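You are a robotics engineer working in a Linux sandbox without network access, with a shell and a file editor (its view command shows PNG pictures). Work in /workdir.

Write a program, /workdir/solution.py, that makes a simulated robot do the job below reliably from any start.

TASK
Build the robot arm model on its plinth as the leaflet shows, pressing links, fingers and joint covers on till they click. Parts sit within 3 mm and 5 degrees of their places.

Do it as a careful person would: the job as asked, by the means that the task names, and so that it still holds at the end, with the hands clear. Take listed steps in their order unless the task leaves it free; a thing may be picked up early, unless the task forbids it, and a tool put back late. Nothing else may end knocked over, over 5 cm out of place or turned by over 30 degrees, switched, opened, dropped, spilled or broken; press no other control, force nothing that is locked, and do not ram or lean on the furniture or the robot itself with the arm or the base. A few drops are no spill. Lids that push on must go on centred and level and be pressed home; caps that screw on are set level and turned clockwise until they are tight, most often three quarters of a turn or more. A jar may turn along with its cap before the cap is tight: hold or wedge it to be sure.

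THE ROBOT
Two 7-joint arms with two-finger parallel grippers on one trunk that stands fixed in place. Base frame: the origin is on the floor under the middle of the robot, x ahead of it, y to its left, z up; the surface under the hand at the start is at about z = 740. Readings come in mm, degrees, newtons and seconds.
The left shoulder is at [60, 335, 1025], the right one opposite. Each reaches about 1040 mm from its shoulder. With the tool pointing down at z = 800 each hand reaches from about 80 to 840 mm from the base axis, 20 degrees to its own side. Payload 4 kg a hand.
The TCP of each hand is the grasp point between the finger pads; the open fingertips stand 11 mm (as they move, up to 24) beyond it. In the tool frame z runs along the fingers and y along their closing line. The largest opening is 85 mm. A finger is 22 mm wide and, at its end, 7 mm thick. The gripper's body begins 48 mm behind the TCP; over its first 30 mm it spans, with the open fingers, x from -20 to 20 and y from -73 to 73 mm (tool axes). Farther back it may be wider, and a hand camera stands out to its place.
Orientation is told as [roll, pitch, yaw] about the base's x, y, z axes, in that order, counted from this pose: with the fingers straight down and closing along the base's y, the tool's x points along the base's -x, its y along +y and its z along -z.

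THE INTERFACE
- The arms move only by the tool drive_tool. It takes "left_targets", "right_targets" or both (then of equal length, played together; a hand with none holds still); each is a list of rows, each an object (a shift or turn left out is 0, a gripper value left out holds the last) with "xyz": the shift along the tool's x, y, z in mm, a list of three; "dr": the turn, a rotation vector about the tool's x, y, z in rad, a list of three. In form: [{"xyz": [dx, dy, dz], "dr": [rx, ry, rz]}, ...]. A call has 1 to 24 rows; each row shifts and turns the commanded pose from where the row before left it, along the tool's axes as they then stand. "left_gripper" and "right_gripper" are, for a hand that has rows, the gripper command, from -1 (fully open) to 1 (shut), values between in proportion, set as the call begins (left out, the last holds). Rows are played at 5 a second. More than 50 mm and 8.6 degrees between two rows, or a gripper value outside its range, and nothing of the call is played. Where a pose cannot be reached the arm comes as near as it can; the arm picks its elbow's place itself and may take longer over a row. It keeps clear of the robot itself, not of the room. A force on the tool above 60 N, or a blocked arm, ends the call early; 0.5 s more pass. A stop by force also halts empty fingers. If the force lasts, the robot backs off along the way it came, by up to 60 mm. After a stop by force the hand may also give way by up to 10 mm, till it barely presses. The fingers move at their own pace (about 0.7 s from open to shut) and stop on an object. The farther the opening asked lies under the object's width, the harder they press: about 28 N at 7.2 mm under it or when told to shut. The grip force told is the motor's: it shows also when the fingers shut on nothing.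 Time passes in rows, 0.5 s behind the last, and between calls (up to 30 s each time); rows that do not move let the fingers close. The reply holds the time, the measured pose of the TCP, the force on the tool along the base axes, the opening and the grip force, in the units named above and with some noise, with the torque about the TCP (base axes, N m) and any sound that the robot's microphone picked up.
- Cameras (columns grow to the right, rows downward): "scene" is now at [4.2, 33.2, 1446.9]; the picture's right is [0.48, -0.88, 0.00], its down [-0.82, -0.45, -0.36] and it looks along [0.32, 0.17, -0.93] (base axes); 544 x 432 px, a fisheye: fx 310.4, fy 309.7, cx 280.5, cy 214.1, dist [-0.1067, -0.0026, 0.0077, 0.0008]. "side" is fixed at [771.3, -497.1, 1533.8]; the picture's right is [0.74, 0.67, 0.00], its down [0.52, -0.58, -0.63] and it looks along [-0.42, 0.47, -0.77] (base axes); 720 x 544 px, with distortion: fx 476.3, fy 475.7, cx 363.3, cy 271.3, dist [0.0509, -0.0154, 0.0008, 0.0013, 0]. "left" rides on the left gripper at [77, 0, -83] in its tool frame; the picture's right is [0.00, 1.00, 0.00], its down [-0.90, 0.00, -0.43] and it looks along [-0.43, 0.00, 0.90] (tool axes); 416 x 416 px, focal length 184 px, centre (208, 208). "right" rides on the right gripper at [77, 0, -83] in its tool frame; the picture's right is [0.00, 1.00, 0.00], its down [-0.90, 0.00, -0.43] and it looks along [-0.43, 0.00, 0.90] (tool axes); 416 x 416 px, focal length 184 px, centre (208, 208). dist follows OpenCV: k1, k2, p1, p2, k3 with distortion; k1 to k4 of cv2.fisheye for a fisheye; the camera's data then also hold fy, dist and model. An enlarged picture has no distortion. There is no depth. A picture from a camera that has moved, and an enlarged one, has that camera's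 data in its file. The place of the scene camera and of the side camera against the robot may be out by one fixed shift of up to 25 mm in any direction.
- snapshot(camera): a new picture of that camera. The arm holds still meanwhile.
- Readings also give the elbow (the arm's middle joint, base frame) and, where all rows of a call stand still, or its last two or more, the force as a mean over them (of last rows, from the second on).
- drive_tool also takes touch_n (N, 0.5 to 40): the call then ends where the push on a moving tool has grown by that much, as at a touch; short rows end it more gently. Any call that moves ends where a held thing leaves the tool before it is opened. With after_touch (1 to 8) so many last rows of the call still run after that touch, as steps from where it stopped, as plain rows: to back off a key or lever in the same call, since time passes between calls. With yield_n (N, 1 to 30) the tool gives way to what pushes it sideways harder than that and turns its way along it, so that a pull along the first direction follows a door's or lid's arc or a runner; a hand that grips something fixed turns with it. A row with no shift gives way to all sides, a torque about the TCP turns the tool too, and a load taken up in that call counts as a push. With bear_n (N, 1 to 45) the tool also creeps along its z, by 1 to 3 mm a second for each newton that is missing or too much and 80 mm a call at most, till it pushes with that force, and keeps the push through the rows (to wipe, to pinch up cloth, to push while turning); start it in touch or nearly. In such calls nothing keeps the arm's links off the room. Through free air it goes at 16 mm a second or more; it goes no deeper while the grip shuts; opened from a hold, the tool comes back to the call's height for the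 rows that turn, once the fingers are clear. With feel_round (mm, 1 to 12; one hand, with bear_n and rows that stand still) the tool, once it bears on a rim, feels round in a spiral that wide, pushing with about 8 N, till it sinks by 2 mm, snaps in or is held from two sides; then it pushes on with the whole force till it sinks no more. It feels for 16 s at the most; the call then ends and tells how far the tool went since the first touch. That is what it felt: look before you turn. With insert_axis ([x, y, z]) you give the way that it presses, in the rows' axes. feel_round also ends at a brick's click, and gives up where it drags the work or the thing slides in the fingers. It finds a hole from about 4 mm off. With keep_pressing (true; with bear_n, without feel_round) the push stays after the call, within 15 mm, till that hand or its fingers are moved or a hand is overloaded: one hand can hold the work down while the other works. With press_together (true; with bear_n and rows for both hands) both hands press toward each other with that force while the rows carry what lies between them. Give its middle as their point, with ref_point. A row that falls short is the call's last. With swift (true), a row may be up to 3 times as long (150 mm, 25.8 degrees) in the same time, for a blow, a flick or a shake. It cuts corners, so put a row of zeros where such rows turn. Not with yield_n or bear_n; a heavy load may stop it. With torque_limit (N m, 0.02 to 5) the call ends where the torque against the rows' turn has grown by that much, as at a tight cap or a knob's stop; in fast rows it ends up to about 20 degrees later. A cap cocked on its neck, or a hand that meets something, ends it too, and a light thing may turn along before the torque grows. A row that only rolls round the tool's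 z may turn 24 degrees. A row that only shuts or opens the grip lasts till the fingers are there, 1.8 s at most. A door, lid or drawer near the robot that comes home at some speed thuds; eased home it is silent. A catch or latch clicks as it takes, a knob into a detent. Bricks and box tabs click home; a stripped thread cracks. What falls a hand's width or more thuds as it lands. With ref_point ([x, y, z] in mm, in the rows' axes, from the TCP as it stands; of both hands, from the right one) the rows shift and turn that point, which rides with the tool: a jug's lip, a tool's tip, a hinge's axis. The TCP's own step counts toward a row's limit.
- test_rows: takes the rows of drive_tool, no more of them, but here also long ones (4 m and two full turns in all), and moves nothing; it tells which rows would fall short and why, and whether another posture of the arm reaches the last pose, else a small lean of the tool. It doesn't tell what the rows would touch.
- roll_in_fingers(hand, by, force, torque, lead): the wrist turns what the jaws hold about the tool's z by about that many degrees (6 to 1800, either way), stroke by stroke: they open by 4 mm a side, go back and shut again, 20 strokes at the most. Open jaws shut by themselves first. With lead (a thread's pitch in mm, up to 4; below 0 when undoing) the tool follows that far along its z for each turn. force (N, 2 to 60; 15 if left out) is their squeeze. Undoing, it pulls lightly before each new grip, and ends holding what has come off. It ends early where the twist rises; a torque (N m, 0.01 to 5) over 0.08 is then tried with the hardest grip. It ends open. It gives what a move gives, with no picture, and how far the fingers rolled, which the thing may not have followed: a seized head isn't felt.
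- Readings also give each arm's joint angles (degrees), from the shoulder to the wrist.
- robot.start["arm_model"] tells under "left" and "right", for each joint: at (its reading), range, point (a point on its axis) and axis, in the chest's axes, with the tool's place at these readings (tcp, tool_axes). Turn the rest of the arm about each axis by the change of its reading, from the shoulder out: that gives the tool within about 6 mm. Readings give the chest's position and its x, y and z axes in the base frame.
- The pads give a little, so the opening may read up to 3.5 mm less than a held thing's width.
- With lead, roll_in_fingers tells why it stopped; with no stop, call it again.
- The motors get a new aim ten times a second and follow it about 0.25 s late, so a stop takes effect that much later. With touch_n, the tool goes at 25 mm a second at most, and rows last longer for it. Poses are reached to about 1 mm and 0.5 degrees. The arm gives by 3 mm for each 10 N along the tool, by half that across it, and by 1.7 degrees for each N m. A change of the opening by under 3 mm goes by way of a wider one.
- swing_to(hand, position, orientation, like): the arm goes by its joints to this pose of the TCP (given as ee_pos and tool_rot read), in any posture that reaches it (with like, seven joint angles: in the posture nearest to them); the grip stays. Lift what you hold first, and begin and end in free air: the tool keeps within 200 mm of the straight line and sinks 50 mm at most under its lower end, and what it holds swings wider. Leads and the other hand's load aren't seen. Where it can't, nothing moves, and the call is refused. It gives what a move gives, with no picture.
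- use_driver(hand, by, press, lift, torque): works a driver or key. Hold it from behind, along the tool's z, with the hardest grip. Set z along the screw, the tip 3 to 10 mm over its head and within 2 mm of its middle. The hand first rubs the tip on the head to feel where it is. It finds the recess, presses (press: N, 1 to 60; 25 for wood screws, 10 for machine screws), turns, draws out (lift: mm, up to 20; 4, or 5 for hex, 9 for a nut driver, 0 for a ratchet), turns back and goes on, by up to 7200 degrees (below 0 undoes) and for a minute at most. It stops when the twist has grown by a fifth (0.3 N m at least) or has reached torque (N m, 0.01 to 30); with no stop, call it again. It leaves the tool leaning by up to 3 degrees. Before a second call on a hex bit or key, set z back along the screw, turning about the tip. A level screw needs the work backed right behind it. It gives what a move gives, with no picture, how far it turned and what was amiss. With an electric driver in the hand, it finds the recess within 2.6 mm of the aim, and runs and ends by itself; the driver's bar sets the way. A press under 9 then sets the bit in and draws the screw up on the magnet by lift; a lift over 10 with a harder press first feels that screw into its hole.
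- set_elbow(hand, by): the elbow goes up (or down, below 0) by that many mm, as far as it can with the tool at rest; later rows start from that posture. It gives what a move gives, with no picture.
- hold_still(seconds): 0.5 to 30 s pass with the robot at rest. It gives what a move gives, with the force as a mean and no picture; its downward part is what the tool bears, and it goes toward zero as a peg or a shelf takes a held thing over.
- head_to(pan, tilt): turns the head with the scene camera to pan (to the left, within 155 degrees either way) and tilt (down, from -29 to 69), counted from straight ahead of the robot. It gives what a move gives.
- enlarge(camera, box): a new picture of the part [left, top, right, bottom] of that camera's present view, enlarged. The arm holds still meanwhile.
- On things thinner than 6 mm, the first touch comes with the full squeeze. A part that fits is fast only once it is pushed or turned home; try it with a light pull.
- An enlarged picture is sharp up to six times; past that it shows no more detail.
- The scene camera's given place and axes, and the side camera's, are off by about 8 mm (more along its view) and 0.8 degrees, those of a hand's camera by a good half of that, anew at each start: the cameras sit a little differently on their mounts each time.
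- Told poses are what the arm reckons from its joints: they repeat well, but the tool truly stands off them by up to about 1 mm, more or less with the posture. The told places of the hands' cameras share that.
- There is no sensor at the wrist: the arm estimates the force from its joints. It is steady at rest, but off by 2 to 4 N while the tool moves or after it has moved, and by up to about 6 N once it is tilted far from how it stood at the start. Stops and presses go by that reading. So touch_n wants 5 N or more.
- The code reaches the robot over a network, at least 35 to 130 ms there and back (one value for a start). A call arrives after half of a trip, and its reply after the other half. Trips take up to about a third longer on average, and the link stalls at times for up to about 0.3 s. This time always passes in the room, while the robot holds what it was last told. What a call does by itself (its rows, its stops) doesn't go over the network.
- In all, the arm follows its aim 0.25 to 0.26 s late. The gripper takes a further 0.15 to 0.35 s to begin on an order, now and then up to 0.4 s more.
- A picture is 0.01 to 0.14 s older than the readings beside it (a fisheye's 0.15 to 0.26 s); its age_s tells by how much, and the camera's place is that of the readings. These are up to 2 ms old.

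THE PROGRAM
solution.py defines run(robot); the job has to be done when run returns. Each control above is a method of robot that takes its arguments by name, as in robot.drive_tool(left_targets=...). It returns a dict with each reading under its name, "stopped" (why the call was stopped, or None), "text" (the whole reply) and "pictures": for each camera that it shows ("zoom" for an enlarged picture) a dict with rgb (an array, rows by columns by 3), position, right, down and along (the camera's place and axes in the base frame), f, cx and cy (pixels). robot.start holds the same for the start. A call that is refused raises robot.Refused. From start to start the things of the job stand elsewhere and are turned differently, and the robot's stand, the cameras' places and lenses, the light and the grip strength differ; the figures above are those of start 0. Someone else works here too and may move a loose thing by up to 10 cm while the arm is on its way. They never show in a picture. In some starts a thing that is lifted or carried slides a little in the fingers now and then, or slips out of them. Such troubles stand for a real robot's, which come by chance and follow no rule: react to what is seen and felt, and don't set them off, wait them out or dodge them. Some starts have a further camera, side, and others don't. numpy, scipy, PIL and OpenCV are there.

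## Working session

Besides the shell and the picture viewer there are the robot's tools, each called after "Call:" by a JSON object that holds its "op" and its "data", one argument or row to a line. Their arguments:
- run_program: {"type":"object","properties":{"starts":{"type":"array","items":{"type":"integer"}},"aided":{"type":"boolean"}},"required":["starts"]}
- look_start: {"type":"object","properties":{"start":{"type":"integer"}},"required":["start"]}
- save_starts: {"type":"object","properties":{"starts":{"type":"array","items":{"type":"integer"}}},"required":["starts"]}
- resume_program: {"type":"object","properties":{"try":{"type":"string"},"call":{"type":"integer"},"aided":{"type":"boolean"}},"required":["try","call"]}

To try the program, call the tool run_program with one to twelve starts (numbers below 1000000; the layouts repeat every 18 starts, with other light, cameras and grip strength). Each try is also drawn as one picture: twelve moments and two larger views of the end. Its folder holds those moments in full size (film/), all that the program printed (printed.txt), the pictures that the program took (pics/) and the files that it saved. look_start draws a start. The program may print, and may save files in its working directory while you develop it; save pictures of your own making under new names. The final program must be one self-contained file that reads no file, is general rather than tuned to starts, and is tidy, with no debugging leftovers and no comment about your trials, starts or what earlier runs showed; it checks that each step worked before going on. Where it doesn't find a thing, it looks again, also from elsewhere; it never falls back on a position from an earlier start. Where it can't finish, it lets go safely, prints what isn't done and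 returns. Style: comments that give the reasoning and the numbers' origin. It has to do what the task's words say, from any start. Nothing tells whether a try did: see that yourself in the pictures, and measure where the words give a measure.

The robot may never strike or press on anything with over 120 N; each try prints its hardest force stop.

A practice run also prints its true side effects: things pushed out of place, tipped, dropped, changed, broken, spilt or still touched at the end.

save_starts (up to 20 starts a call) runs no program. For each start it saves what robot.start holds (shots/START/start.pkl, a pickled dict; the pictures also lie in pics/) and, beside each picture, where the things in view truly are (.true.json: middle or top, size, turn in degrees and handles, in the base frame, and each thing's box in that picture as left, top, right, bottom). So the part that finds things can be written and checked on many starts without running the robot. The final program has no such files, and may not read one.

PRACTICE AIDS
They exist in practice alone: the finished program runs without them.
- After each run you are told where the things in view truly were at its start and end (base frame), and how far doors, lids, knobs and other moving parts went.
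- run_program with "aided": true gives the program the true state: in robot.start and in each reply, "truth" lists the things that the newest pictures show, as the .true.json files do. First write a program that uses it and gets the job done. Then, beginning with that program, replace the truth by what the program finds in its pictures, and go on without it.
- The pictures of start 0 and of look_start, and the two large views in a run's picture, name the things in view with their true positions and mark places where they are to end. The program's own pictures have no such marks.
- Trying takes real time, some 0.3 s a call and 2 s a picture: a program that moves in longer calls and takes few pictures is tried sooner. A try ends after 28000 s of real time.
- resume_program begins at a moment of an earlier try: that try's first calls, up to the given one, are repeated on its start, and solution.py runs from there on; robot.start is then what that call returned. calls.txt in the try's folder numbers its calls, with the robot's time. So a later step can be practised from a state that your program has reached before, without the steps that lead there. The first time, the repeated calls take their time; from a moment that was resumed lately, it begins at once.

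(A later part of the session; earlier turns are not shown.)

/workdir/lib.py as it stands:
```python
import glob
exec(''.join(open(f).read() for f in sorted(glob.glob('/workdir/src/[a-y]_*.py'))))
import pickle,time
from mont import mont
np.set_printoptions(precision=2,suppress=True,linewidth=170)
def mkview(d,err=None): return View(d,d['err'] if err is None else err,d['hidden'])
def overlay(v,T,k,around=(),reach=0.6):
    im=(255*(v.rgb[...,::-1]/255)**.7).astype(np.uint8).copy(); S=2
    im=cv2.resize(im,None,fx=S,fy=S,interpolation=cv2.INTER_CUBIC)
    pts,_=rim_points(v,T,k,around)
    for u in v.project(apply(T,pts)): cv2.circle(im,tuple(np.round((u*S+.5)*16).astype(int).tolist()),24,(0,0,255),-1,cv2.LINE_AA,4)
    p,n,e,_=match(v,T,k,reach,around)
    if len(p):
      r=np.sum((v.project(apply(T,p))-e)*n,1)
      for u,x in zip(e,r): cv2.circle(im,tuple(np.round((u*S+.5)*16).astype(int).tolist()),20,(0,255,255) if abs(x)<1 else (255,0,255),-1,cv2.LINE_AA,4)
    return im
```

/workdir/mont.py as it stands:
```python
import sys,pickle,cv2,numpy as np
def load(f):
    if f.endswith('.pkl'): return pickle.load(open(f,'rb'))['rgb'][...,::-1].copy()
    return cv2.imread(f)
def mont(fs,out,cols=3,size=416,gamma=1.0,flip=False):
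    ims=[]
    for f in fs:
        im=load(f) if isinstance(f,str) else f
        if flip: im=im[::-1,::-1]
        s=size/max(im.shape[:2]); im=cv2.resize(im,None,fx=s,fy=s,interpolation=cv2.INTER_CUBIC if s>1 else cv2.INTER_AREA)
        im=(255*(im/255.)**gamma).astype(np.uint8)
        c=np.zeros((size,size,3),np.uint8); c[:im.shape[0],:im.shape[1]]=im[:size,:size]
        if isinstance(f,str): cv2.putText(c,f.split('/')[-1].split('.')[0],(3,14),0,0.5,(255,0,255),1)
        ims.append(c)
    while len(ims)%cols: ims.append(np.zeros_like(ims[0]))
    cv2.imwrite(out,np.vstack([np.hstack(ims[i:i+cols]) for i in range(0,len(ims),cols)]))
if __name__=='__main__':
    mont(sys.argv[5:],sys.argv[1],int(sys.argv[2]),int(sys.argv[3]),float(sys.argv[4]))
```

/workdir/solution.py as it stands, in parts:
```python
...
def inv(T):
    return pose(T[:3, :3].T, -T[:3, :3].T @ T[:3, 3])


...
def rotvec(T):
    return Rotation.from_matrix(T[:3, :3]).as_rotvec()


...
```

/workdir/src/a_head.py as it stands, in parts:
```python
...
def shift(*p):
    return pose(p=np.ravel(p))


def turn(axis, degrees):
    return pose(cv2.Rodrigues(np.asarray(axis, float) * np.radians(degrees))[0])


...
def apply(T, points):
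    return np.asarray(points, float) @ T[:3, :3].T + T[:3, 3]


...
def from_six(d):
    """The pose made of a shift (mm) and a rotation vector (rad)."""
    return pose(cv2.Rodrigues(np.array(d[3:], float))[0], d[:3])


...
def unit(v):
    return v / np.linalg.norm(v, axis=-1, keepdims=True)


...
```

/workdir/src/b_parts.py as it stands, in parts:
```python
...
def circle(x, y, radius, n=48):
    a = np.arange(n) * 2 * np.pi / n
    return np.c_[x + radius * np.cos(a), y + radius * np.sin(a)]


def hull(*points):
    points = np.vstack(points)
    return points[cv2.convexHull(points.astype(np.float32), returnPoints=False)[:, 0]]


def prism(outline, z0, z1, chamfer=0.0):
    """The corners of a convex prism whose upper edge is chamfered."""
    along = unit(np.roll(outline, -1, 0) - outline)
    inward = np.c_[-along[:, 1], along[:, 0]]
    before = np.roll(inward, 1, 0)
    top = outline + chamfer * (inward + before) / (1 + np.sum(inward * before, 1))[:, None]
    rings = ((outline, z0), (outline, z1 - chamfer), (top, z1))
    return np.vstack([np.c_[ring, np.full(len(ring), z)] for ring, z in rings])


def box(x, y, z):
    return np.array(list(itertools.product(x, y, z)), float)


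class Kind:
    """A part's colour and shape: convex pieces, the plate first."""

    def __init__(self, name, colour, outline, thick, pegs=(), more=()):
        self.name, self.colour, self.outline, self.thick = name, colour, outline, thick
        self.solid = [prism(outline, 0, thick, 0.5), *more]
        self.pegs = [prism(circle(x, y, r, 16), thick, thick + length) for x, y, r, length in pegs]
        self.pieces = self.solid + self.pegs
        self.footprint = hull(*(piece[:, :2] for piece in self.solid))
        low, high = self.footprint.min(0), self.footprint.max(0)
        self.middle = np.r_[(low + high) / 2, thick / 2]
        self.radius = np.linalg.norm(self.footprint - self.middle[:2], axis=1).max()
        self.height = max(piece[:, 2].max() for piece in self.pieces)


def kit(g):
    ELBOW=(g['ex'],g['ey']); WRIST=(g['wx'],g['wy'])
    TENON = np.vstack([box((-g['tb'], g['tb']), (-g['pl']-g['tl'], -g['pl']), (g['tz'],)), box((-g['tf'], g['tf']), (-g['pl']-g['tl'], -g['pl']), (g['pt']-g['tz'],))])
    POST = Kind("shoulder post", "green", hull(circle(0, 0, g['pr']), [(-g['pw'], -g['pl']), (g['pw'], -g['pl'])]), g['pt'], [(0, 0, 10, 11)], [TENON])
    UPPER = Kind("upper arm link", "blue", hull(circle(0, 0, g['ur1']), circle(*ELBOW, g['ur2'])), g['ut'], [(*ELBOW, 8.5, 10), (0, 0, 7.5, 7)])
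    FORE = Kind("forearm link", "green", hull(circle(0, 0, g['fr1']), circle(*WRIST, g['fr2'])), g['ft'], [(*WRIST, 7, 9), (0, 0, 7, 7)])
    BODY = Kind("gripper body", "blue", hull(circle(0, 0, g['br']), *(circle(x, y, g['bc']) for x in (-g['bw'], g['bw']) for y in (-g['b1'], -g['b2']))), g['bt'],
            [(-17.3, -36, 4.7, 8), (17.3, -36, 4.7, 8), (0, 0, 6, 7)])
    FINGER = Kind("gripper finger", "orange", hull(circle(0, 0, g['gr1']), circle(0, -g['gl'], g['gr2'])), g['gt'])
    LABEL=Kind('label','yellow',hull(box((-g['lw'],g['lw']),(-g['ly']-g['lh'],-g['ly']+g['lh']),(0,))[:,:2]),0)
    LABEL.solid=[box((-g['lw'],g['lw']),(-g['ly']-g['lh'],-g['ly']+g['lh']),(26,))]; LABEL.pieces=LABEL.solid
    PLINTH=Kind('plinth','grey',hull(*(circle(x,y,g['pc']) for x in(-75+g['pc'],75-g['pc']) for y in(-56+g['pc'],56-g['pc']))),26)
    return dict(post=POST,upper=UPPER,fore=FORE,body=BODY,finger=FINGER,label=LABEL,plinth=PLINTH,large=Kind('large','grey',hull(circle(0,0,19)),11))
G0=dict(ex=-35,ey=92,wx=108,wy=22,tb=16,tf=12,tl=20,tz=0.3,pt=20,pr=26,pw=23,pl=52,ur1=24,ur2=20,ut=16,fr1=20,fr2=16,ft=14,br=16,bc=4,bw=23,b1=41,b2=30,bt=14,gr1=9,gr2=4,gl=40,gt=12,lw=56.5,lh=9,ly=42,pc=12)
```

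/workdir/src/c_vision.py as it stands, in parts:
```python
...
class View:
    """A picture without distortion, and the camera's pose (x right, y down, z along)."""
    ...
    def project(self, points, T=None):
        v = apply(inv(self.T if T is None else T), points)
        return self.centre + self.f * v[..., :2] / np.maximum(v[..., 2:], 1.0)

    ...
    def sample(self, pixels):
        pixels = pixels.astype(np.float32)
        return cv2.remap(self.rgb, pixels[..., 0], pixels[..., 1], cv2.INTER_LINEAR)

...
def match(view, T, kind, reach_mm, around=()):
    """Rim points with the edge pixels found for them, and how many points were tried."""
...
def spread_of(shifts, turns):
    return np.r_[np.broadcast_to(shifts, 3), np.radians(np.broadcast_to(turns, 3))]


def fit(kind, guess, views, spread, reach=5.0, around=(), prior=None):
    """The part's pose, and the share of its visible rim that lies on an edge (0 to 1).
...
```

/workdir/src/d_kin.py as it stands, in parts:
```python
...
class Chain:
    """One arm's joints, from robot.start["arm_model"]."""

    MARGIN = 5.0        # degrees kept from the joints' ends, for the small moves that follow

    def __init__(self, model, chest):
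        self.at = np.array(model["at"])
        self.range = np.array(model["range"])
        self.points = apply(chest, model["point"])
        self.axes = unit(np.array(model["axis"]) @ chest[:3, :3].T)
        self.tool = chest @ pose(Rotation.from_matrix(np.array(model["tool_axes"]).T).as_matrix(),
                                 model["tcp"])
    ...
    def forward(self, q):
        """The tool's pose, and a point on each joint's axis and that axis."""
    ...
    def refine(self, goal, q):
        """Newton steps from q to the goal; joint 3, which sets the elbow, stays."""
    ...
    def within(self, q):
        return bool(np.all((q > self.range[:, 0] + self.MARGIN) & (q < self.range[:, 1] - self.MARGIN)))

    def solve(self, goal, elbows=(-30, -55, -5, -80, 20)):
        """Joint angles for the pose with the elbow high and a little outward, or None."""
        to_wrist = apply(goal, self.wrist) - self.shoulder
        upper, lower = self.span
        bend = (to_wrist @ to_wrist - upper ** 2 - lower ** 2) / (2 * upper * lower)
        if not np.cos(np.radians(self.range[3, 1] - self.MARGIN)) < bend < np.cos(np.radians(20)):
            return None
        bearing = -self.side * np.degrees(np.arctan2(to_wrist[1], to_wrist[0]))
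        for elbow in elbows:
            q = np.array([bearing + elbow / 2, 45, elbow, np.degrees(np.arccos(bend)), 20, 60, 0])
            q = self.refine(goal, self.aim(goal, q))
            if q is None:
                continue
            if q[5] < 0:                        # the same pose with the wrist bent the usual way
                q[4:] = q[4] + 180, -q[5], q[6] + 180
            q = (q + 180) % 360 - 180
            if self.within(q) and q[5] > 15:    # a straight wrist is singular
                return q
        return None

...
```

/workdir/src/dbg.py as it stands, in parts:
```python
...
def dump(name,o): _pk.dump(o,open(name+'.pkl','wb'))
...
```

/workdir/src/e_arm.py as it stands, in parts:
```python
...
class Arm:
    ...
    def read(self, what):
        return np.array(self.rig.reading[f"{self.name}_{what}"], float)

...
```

View /workdir/tmp/a.png

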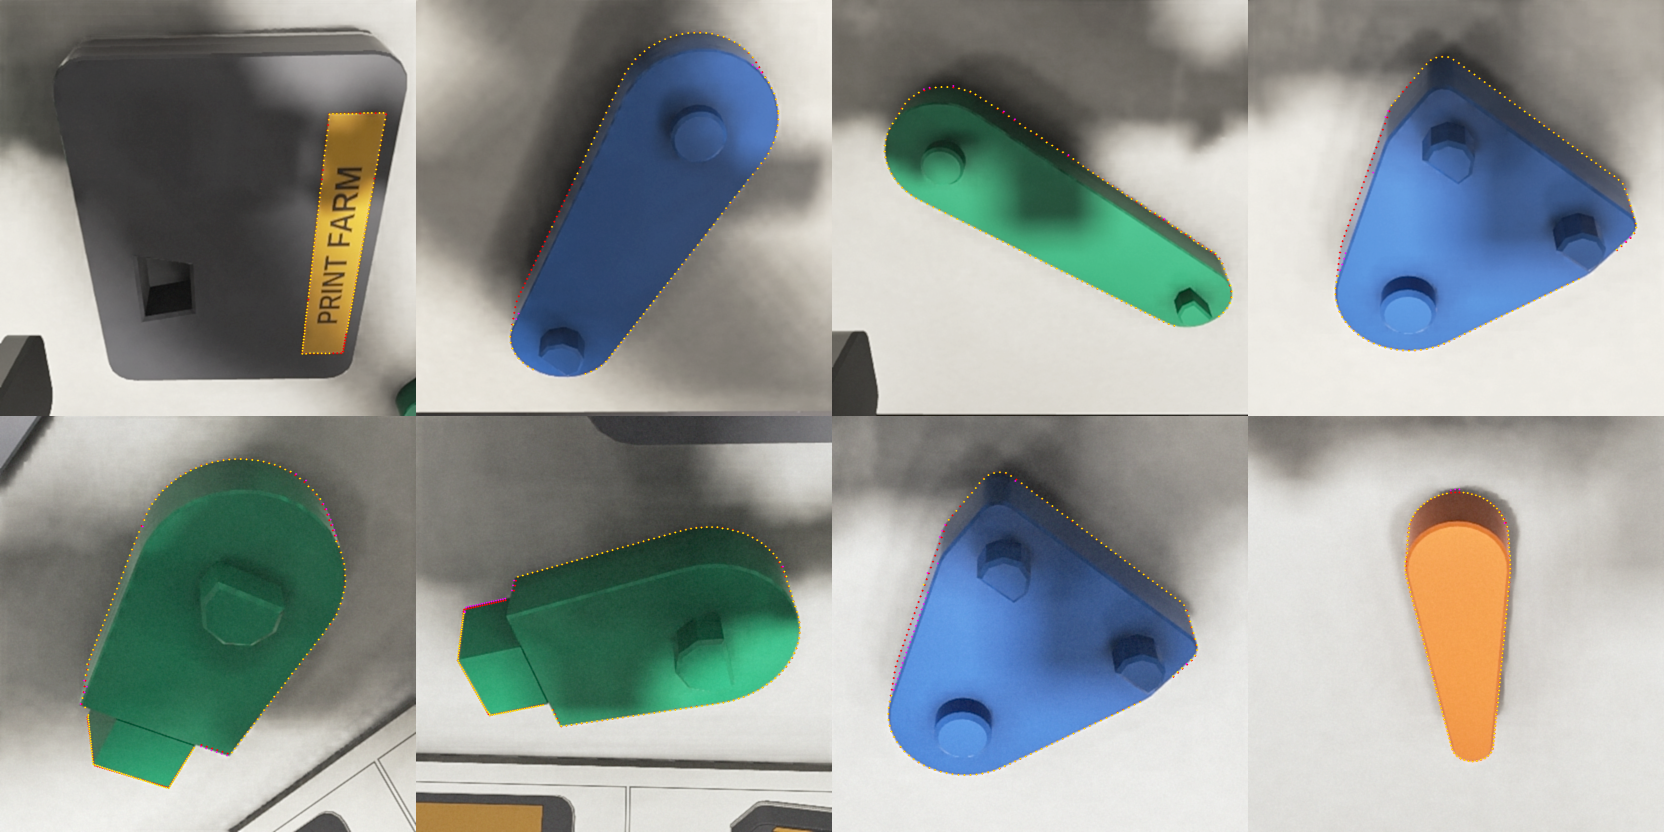

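```bash
cd /workdir; cat > tmp/ba.py <<'EOF'
import sys; sys.path.insert(0,'.')
from lib import *
from scipy.optimize import least_squares
from scipy.sparse import lil_matrix
data=pickle.load(open('runs/008_start0/views.pkl','rb')); fits=pickle.load(open('tmp/fits.pkl','rb'))
K=kit(G0)
V=[mkview(d[3]) for d in data]
names=['label','upper','fore','body','post','finger']
keys=dict(label=['lw','lh'],upper='ex ey ur1 ur2 ut'.split(),fore='wx wy fr1 fr2 ft'.split(),body='br bc bw b1 b2 bt'.split(),post='tb tf tl pt pr pw pl'.split(),finger='gr1 gr2 gl gt'.split())
gk=sum(keys.values(),[])
def sd(P,e):
    H=P[cv2.convexHull(P.astype(np.float32),returnPoints=False)[:,0]]; s=np.roll(H,-1,0)-H; ok=np.linalg.norm(s,axis=1)>0.02
    n=unit(s[ok])@np.array([[0,-1],[1,0]]); return (e@n.T-np.sum(H[ok]*n,1)).max(1)
E=[match(v,T,K[d[1]],0.6)[2] for v,T,d in zip(V,fits,data)]
T0={d[1]:d[2] for d in data}
def unpack(x):
    g=dict(G0); 
    for i,k in enumerate(gk): g[k]=G0[k]+x[i]
    o=len(gk); err={'left':x[o:o+6],'right':x[o+6:o+12]}; o+=12
    P={n:x[o+3*i:o+3*i+3] for i,n in enumerate(names)}; o+=3*len(names)
    return g,err,P,x[o],x[o+1],x[o+2:].reshape(-1,6)
sc=np.r_[1,1,1,np.radians([1,1,1])]
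def res(x,show=False):
    g,err,P,dz,bias,pv=unpack(x); KK=kit(g); out=[]
    for i,(h,n,_,d) in enumerate(data):
        T=shift(P[n][0],P[n][1],dz)@T0[n]@turn(Z,P[n][2]); C=V[i].told@from_six(err[h]*sc)@from_six(pv[i]*sc)
        r=np.min([sd(V[i].project(apply(T,p),C),E[i]) for p in KK[n].solid],0)-bias
        if show: print(h,n,np.median(np.abs(r)).round(2),pv[i])
        out.append(r/0.5)
    out.append((pv/[.3,.3,.3,.06,.06,.06]).ravel()*2); out.append(x[:len(gk)]/2)
    return np.concatenate(out)
x=np.zeros(len(gk)+12+3*len(names)+2+6*len(data)); o=len(gk); x[o:o+12]=[5,0,0,0,0,0,0,0,5,0,0,0]
S=lil_matrix((len(res(x)),len(x))); r0=0; ng=len(x)-6*len(data)
for i in range(len(data)): S[r0:r0+len(E[i]),:ng]=1; S[r0:r0+len(E[i]),ng+6*i:ng+6*i+6]=1; r0+=len(E[i])
for j in range(6*len(data)): S[r0+j,ng+j]=1
for j in range(len(gk)): S[r0+6*len(data)+j,j]=1
from scipy.optimize._numdiff import approx_derivative,group_columns
grp=group_columns(S)
jac=lambda x: approx_derivative(res,x,method='2-point',abs_step=2e-3,sparsity=(S,grp)).toarray()
x=least_squares(res,x,jac,loss='soft_l1',f_scale=3,max_nfev=15).x
x=least_squares(res,x,jac,loss='cauchy',f_scale=1,max_nfev=25).x
res(x,True); g,err,P,dz,bias,pv=unpack(x)
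print({k:round(float(g[k]),2) for k in gk}); print(err,P,dz,bias)
pickle.dump((g,err,P,dz,pv),open('tmp/ba.pkl','wb'))
EOF
time python3 tmp/ba.py | tail -30
```

```text
left fore 0.1 [ 0.14  0.05 -0.03 -0.01  0.01  0.  ]
left fore 0.06 [ 0.01 -0.04 -0.07  0.01  0.   -0.04]
left body 0.07 [-0.06 -0.06  0.24  0.01 -0.01 -0.  ]
left body 0.08 [ 0.06  0.05  0.03 -0.01  0.01 -0.  ]
left body 0.08 [-0.02  0.06  0.03 -0.    0.    0.  ]
left body 0.09 [-0.13 -0.08 -0.09 -0.   -0.02  0.01]
left body 0.07 [ 0.   -0.13 -0.1   0.    0.   -0.01]
right label 0.16 [ 0.04  0.59 -0.11  0.    0.01 -0.  ]
right label 0.08 [ 0.01  0.01  0.27  0.01 -0.01  0.01]
right label 0.13 [ 0.04 -0.12 -0.02  0.01  0.01  0.  ]
right label 0.05 [ 0.21  0.06 -0.03 -0.01  0.02 -0.01]
right label 0.12 [-0.03  0.1   0.11 -0.01 -0.   -0.04]
right label 0.06 [-0.42 -0.   -0.04  0.   -0.01 -0.02]
right label 0.06 [-0.01 -0.08  0.02  0.02 -0.    0.  ]
right label 0.04 [-0.04 -0.    0.01  0.01 -0.08  0.03]
right post 0.23 [-0.28  0.02  0.16 -0.01 -0.01 -0.01]
right post 0.29 [-0.02 -0.09 -0.04 -0.28 -0.01  0.01]
right post 0.16 [-0.28  0.04 -0.13 -0.09 -0.01 -0.01]
right post 0.2 [0.   0.   0.74 0.   0.02 0.13]
right body 0.05 [-0.12  0.35  0.31 -0.01 -0.01  0.  ]
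right body 0.11 [-0.2  -0.19  0.2   0.01 -0.01 -0.01]
right body 0.1 [ 0.12 -0.31 -0.27  0.01  0.01  0.  ]
right body 0.15 [ 0.3  -0.04 -0.11 -0.01  0.    0.01]
right body 0.07 [-0.02  0.1   0.01 -0.01 -0.   -0.  ]
right finger 0.08 [-0.02 -0.1   0.03  0.01 -0.    0.02]
right finger 0.13 [ 0.32  0.09  0.09 -0.01  0.01  0.  ]
right finger 0.08 [ 0.04 -0.04 -0.17  0.    0.01 -0.01]
right finger 0.13 [ 0.07  0.07 -0.02 -0.01  0.01 -0.01]
{'lw': 55.96, 'lh': 8.92, 'ex': -34.07, 'ey': 92.51, 'ur1': 23.88, 'ur2': 19.9, 'ut': 14.91, 'wx': 108.22, 'wy': 21.63, 'fr1': 19.89, 'fr2': 15.89, 'ft': 12.8, 'br': 15.94, 'bc': 4.06, 'bw': 22.87, 'b1': 40.83, 'b2': 28.96, 'bt': 13.07, 'tb': 15.98, 'tf': 12.07, 'tl': 19.43, 'pt': 19.69, 'pr': 25.66, 'pw': 22.7, 'pl': 51.87, 'gr1': 8.98, 'gr2': 3.98, 'gl': 39.86, 'gt': 11.1}
{'left': array([-3.53, -1.06,  0.95, -0.42, -0.54,  0.17]), 'right': array([-0.49, -0.38,  6.95,  0.12,  0.13,  0.12])} {'label': array([ 0.34,  0.31, -0.25]), 'upper': array([-0.53, -0.06,  0.07]), 'fore': array([ 0.09, -0.  , -0.33]), 'body': array([0.27, 0.47, 0.33]), 'post': array([ 0.02,  0.26, -0.18]), 'finger': array([-0.46,  0.47, -0.24])} 0.004532664534005693 0.2822938041587295
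real	0m23.014s
user	0m31.391s
sys	0m0.391s
```

```bash
cd /workdir; python3 - <<'EOF'
s=open('src/b_parts.py').read()
s=s.replace('''    top = outline + chamfer * (inward + before) / (1 + np.sum(inward * before, 1))[:, None]
    rings = ((outline, z0), (outline, z1 - chamfer), (top, z1))''','''    inset = (inward + before) / (1 + np.sum(inward * before, 1))[:, None]
    c2=CH[1] if chamfer else 0; chamfer=CH[0] if chamfer else 0
    rings = ((outline+c2*inset, z0),(outline, z0+c2), (outline, z1 - chamfer), (outline+chamfer*inset, z1))''')
s=s.replace("def kit(g):","CH=[.5,.5]\ndef kit(g):\n    CH[:]=g['c1'],g['c2']").replace("G0=dict(","G0=dict(c1=.5,c2=.5,tz2=.3,tc=1,")
s=s.replace('''    TENON = np.vstack([box((-g['tb'], g['tb']), (-g['pl']-g['tl'], -g['pl']), (g['tz'],)), box((-g['tf'], g['tf']), (-g['pl']-g['tl'], -g['pl']), (g['pt']-g['tz'],))])''',
'''    c=g['tc']; ys=(-g['pl']-g['tl']+c, -g['pl']); ye=(-g['pl']-g['tl'],)
    TENON = np.vstack([box((-g['tb'], g['tb']), ys, (g['tz'],)), box((-g['tf'], g['tf']), ys, (g['pt']-g['tz2'],)),box((-g['tb']+1.2*c, g['tb']-1.2*c), ye, (g['tz']+c,)), box((-g['tf']+.8*c, g['tf']-.8*c), ye, (g['pt']-g['tz2']-c,))])''')
open('src/b_parts.py','w').write(s)
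s=open('tmp/ba.py').read()
s=s.replace("post='tb tf tl pt pr pw pl'","post='tb tf tl pt pr pw pl tz tz2 tc c1 c2'")
s=s.replace("K=kit(G0)\n","G0.update(lw=56,ex=-34,ey=92.5,b2=29,wy=21.6); K=kit(G0)\n")
s=s.replace("E=[match","fits=[fit(K[d[1]],T,[v],spread_of((8,8,8),(1,1,2)),2)[0] for v,T,d in zip(V,fits,data)]\nE=[match")
open('tmp/ba.py','w').write(s)
EOF
python3 tmp/ba.py | tail -15; python3 - <<'EOF'
import sys; sys.path.insert(0,'/workdir')
from lib import *
data=pickle.load(open('/workdir/runs/008_start0/views.pkl','rb'))
g,err,P,dz,pv=pickle.load(open('/workdir/tmp/ba.pkl','rb')); sc=np.r_[1,1,1,np.radians([1,1,1])]
def rect(v,T,z,x0,x1,y0,y1,s):
    Xs,Ys=np.meshgrid(np.arange(x0,x1,1/s),np.arange(y1,y0,-1/s))
    im=v.sample(v.project(apply(T,np.stack([Xs,Ys,0*Xs+z],-1))))[...,::-1]
    im=(255*(im/max(im.max(),120))**.7).astype(np.uint8).copy()
    for x in range(int(np.ceil(x0/5))*5,int(x1),5):
      for y in range(int(np.ceil(y0/5))*5,int(y1),5): cv2.circle(im,(int((x-x0)*s),int((y1-y)*s)),1+(x%10==0 and y%10==0),(0,0,255),-1)
    return im
def old(n,h): return View(pickle.load(open(f'/workdir/runs/003_start0/{n}.pkl','rb')),from_six(err[h]*sc))
T0={d[1]:shift(*P[d[1]][:2],dz)@d[2]@turn(Z,P[d[1]][2]) for d in data}
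ims=[rect(old('plinthhole','right'),T0['label'],26,-45,5,0,50,12),rect(old('body','right'),T0['body'],22,-25,25,-43,7,12),rect(old('postpeg','right'),T0['post'],31,-25,25,-25,25,12),
rect(old('plinth','right'),T0['label'],26,-80,80,-80,80,3.75),rect(old('upper0','left'),T0['upper'],26,-60,-10,65,115,12),rect(old('fore1','left'),T0['fore'],23,85,135,-5,45,12)]
mont(ims,'/workdir/tmp/a.png',3,600)
EOF
```

```text
right post 0.12 [-0.03 -0.06  0.09  0.   -0.01  0.01]
right post 0.12 [ 0.02  0.27 -0.06 -0.01  0.01  0.  ]
right post 0.11 [ 0.05  0.04 -0.07 -0.   -0.   -0.02]
right post 0.12 [ 0.04 -0.03  0.05  0.    0.01  0.  ]
right body 0.05 [-0.17  0.29  0.3  -0.01 -0.01  0.01]
right body 0.11 [-0.22 -0.16  0.23  0.01 -0.   -0.01]
right body 0.11 [ 0.07 -0.25 -0.25  0.01  0.01  0.  ]
right body 0.15 [ 0.21 -0.01 -0.11 -0.01  0.01  0.01]
right body 0.09 [-0.05  0.1   0.02 -0.02 -0.01 -0.  ]
right finger 0.08 [-0.06 -0.08  0.01  0.01 -0.01  0.02]
right finger 0.15 [ 0.2   0.13  0.14 -0.01  0.01  0.  ]
right finger 0.08 [ 0.   -0.04 -0.23  0.    0.01 -0.01]
right finger 0.14 [ 0.08  0.1  -0.01 -0.01  0.01 -0.01]
{'lw': 55.94, 'lh': 8.93, 'ex': -33.21, 'ey': 92.68, 'ur1': 23.86, 'ur2': 19.88, 'ut': 16.37, 'wx': 108.13, 'wy': 21.21, 'fr1': 19.88, 'fr2': 15.89, 'ft': 14.25, 'br': 15.92, 'bc': 4.06, 'bw': 22.83, 'b1': 40.77, 'b2': 28.93, 'bt': 14.55, 'tb': 15.9, 'tf': 11.92, 'tl': 19.96, 'pt': 20.49, 'pr': 25.84, 'pw': 22.87, 'pl': 51.86, 'tz': -0.49, 'tz2': 1.14, 'tc': 1.22, 'c1': 1.85, 'c2': 0.15, 'gr1': 8.98, 'gr2': 3.98, 'gl': 39.81, 'gt': 12.59}
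{'left': array([-3.56, -1.06,  1.19, -0.42, -0.53,  0.15]), 'right': array([-0.37, -0.17,  7.14,  0.18,  0.11,  0.09])} {'label': array([ 0.35,  0.31, -0.23]), 'upper': array([-0.46, -0.01,  0.6 ]), 'fore': array([ 0.02, -0.05, -0.11]), 'body': array([0.25, 0.45, 0.35]), 'post': array([-0.14,  0.55, -0.15]), 'finger': array([-0.43,  0.48, -0.2 ])} -0.04801596116149251 0.24433771236513877
```

View /workdir/tmp/a.png

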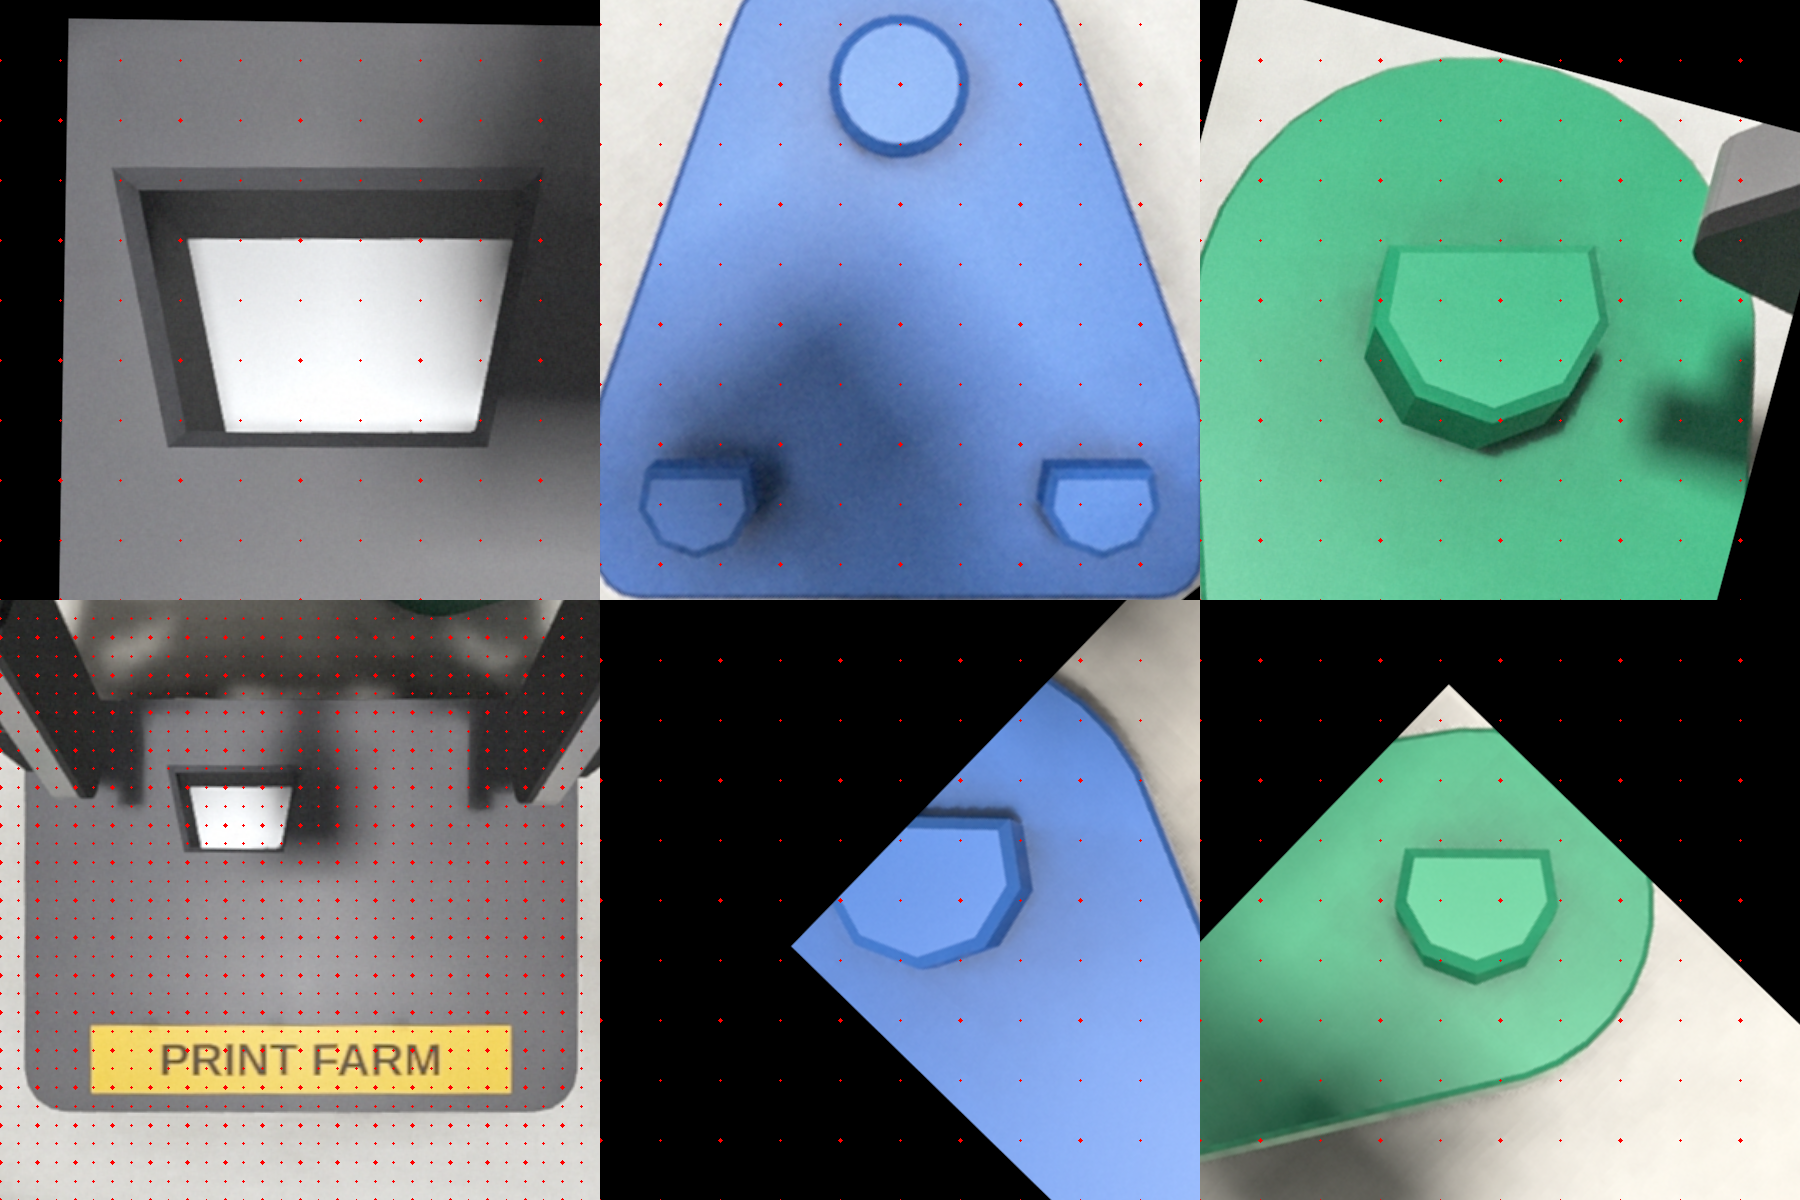

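```bash
cd /workdir; python3 - <<'EOF'
s=open('tmp/ba.py').read()
s=s.replace("gk=sum(keys.values(),[])","gk=['c1','c2','tz','tz2','tc']").replace("ex=-34,ey=92.5,b2=29,wy=21.6","b2=29,tz=0,tz2=0")
open('tmp/ba.py','w').write(s)
EOF
python3 tmp/ba.py | tail -8; python3 - <<'EOF'
import sys; sys.path.insert(0,'/workdir')
from lib import *
data=pickle.load(open('/workdir/runs/008_start0/views.pkl','rb'))
g,err,P,dz,pv=pickle.load(open('/workdir/tmp/ba.pkl','rb')); sc=np.r_[1,1,1,np.radians([1,1,1])]
T0={d[1]:shift(*P[d[1]][:2],dz)@d[2]@turn(Z,P[d[1]][2]) for d in data}
def avg(name,z,x0,x1,y0,y1,s):
    Xs,Ys=np.meshgrid(np.arange(x0,x1,1/s),np.arange(y1,y0,-1/s)); acc=0
    for i,(h,n,_,d) in enumerate(data):
        if n!=name: continue
        v=mkview(d,from_six(err[h]*sc)@from_six(pv[i]*sc))
        im=np.log(v.sample(v.project(apply(T0[n],np.stack([Xs,Ys,0*Xs+z],-1)))).mean(2)+10)
        im=cv2.GaussianBlur(im,(0,0),1.5); gy,gx=np.gradient(im); acc=acc+np.minimum(np.hypot(gx,gy),0.02)
    im=cv2.cvtColor((255*acc/acc.max()).astype(np.uint8),cv2.COLOR_GRAY2BGR)
    for x in range(int(np.ceil(x0/5))*5,int(x1),5):
      for y in range(int(np.ceil(y0/5))*5,int(y1),5): cv2.circle(im,(int((x-x0)*s),int((y1-y)*s)),1+(x%10==0 and y%10==0),(0,0,255),-1)
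    return im
mont([avg('label',26,-45,5,0,50,12),avg('body',22,-25,25,-43,7,12),avg('label',25,-80,80,-80,80,3.75)],'/workdir/tmp/a.png',3,600)
EOF
```

```text
right body 0.15 [ 0.14 -0.01 -0.17 -0.    0.02  0.01]
right body 0.08 [-0.03  0.07 -0.08 -0.02 -0.01 -0.  ]
right finger 0.1 [-0.09 -0.14  0.02  0.05 -0.01  0.11]
right finger 0.2 [ 0.09  0.07  0.26 -0.02  0.02 -0.  ]
right finger 0.16 [ 0.04 -0.15 -0.1   0.    0.   -0.01]
right finger 0.22 [ 0.17  0.11  0.08 -0.01  0.   -0.01]
{'c1': 1.43, 'c2': -0.0, 'tz': -0.63, 'tz2': 0.72, 'tc': 1.21}
{'left': array([-1.31, -0.32,  0.15, -0.3 , -1.09,  0.56]), 'right': array([ 0.47,  0.3 ,  6.23,  0.23, -0.13,  0.56])} {'label': array([ 0.3 ,  0.29, -0.77]), 'upper': array([-0.8 ,  0.24, -1.18]), 'fore': array([ 0.48, -0.34, -1.11]), 'body': array([ 0.29,  0.59, -0.2 ]), 'post': array([ 0.09,  0.62, -0.68]), 'finger': array([-0.25,  0.29, -0.76])} 0.5777552016305835 0.10222159256287237
```

View /workdir/tmp/a.png

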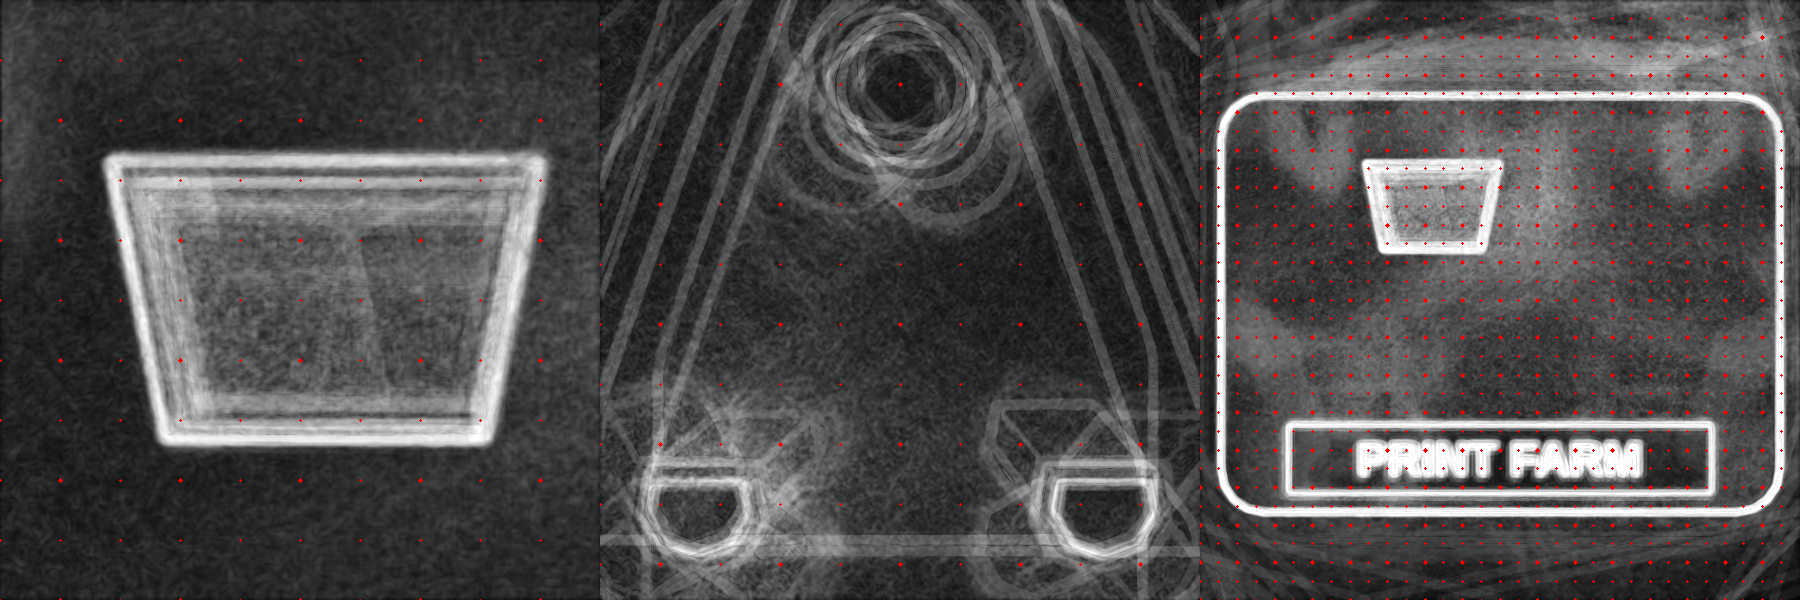

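```bash
cd /workdir
python3 - <<'EOF'
s=open('/workdir/src/b_parts.py').read()
s=s[:s.index('def prism')]+'''def prism(outline, z0, z1, chamfer=0.0):
    """The corners of a convex prism with chamfered ends."""
    along = unit(np.roll(outline, -1, 0) - outline)
    inward = np.c_[-along[:, 1], along[:, 0]]
    before = np.roll(inward, 1, 0)
    end = outline + chamfer * (inward + before) / (1 + np.sum(inward * before, 1))[:, None]
    rings = ((end, z0), (outline, z0 + chamfer), (outline, z1 - chamfer), (end, z1))
    return np.vstack([np.c_[ring, np.full(len(ring), z)] for ring, z in rings])


def box(x, y, z):
    return np.array(list(itertools.product(x, y, z)), float)


def surface(piece, gap=5.0):
    """Points at most about gap mm apart over a piece, taken as a prism along z."""
    outline = hull(piece[:, :2]).astype(np.float32)
    low, high = piece.min(0), piece.max(0)
    x, y, z = (np.linspace(a, b, int((b - a) / gap) + 2) for a, b in zip(low, high))
    flat = [p for p in itertools.product(x, y) if cv2.pointPolygonTest(outline, p, False) >= 0]
    for a, b in zip(outline, np.roll(outline, -1, 0)):
        flat += list(np.linspace(a, b, int(np.linalg.norm(b - a) / gap) + 1, endpoint=False))
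    return np.array([(*p, h) for p in flat for h in z[[0, -1]]])


class Kind:
    """A part's colour and shape: convex pieces, the plate first; pegs are (x, y, radius, length)."""

    def __init__(self, name, colour, outline, thick, pegs=(), more=(), foot=0.0):
        self.name, self.colour, self.thick = name, colour, thick
        self.solid = [prism(outline, foot, thick, min(0.7, thick - foot)), *more]
        self.pieces = self.solid + [prism(circle(x, y, r, 16), thick, thick + length)
                                    for x, y, r, length in pegs]
        self.corners = np.vstack(self.pieces)
        self.points = np.vstack([surface(piece) for piece in self.pieces])
        self.middle = np.r_[(self.corners.min(0) + self.corners.max(0))[:2] / 2, thick / 2]
        self.radius = np.linalg.norm((self.corners - self.middle)[:, :2], axis=1).max()


def rounded(xs, ys, radius):
    return hull(*(circle(x, y, radius) for x in xs for y in ys))


ELBOW = (-35, 92)                       # from the shoulder, on the upper arm
WRIST = (108, 22)                       # from the elbow, on the forearm
KNUCKLES = ((-17, -35), (17, -35))      # from the wrist, on the gripper body
HOLE = (-18, 26)                        # the middle of the plinth's hole; its label is at -y
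TENON = np.vstack([box((-16, 16), (-70.8, -52), (0,)), box((-12, 12), (-70.8, -52), (20,)),
                   box((-14.6, 14.6), (-72,), (1.2,)), box((-11, 11), (-72,), (18.8,))])

PLINTH = Kind("plinth", "grey", rounded((-63, 63), (-44, 44), 12), 26)
LABEL = Kind("plinth's label", "yellow", hull(box((-56, 56), (-50, -32), (0,))[:, :2]), 26, foot=26)
POST = Kind("shoulder post", "green", hull(circle(0, 0, 25.9), [(-23, -52), (23, -52)]), 20,
            [(0, 0, 10, 11)], [TENON])
UPPER = Kind("upper arm", "blue", hull(circle(0, 0, 23.9), circle(*ELBOW, 19.9)), 16,
             [(*ELBOW, 8.5, 10), (0, 0, 7.5, 7)])
FORE = Kind("forearm", "green", hull(circle(0, 0, 19.9), circle(*WRIST, 15.9)), 14,
            [(*WRIST, 7, 9), (0, 0, 7, 7)])
BODY = Kind("gripper body", "blue", hull(circle(0, 0, 15.95), rounded((-23, 23), (-41, -29), 4)), 14,
            [(*KNUCKLES[0], 4.8, 8), (*KNUCKLES[1], 4.8, 8), (0, 0, 6, 7)])
FINGER = Kind("finger", "orange", hull(circle(0, 0, 9), circle(0, -40, 4)), 12)
LARGE, MEDIUM, SMALL = (Kind(f"{size} cover", "grey", hull(circle(0, 0, radius)), 11)
                        for size, radius in (("large", 19), ("medium", 16), ("small", 13)))
COVERS = (LARGE, MEDIUM, SMALL)


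class Step:
    """A step of the leaflet: a part, its seat in the plinth's frame, and the step that bears it."""

    def __init__(self, kind, host=None, at=(0, 0), name=None):
        self.kind, self.host, self.name = kind, host, name or kind.name
        if host is None:    # upright in the hole, its shoulders on the plinth, its peg to the label
            self.seat = shift(HOLE[0], HOLE[1] + POST.thick / 2, PLINTH.thick + 52) @ turn(X, 90)
        else:
            self.seat = host.seat @ shift(*at, host.kind.thick)
        # The rearmost part on the joint's axis is the one to brace.
        self.backing = host.host if host and host.host and at == (0, 0) else host


def leaflet():
    post = Step(POST)
    upper = Step(UPPER, post)
    fore = Step(FORE, upper, ELBOW)
    body = Step(BODY, fore, WRIST)
    fingers = [Step(FINGER, body, at, f"{which} finger") for at, which in zip(KNUCKLES, ("inner", "outer"))]
    return [post, upper, fore, body, *fingers, Step(SMALL, body), Step(MEDIUM, fore), Step(LARGE, upper)]

'''
open('/workdir/src/b_parts.py','w').write(s)

s=open('/workdir/src/d_kin.py').read()
s=s[:s.index('    def solve(')]+'''    def solve(self, goal, near=None, elbows=(-30, -55, -5, -80, 20)):
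        """Joint angles for the pose with the elbow high and a little outward, or None.

        Of the two ways to bend the wrist it takes the one nearer to the posture near.
        """
        to_wrist = apply(goal, self.wrist) - self.shoulder
        upper, lower = self.span
        bend = (to_wrist @ to_wrist - upper ** 2 - lower ** 2) / (2 * upper * lower)
        if not np.cos(np.radians(self.range[3, 1] - self.MARGIN)) < bend < np.cos(np.radians(25)):
            return None
        bearing = -self.side * np.degrees(np.arctan2(to_wrist[1], to_wrist[0]))
        near = self.at if near is None else near
        for elbow in elbows:
            q = np.array([bearing + elbow / 2, 45, elbow, np.degrees(np.arccos(bend)), 20, 60, 0])
            T, _, axes = self.forward(q)
            q[6] += np.degrees(rotvec(goal @ inv(T)) @ axes[6])
            q = self.refine(goal, q)
            if q is None or abs(q[5]) < 15:         # a straight wrist is singular
                continue
            both = [(k + 180) % 360 - 180 for k in (q, np.r_[q[:4], q[4] + 180, -q[5], q[6] + 180])]
            both = [k for k in both if self.within(k)]
            if both:
                return min(both, key=lambda k: np.abs(k - near).max() + 3 * max(0, np.abs(k).max() - 140))
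        return None

'''
s=s.replace("MARGIN = 5.0        # degrees kept from the joints' ends, for the small moves that follow","MARGIN = np.array([15, 8, 15, 5, 20, 10, 20])   # degrees kept from the joints' ends")
s=s.replace("self.range[3, 1] - self.MARGIN)","self.range[3, 1] - self.MARGIN[3])")
open('/workdir/src/d_kin.py','w').write(s)
EOF
python3 -c "
import cv2,numpy as np
a=cv2.imread('shots/0/pics/000_side.png')[20:270,170:420]; b=cv2.imread('shots/0/pics/000_side.png')[0:200,420:620]
from mont import mont
mont([a,b,cv2.imread('shots/1/pics/000_side.png')[0:350,100:450]],'tmp/a.png',3,520,0.55)"
```

```text
(no output)
```

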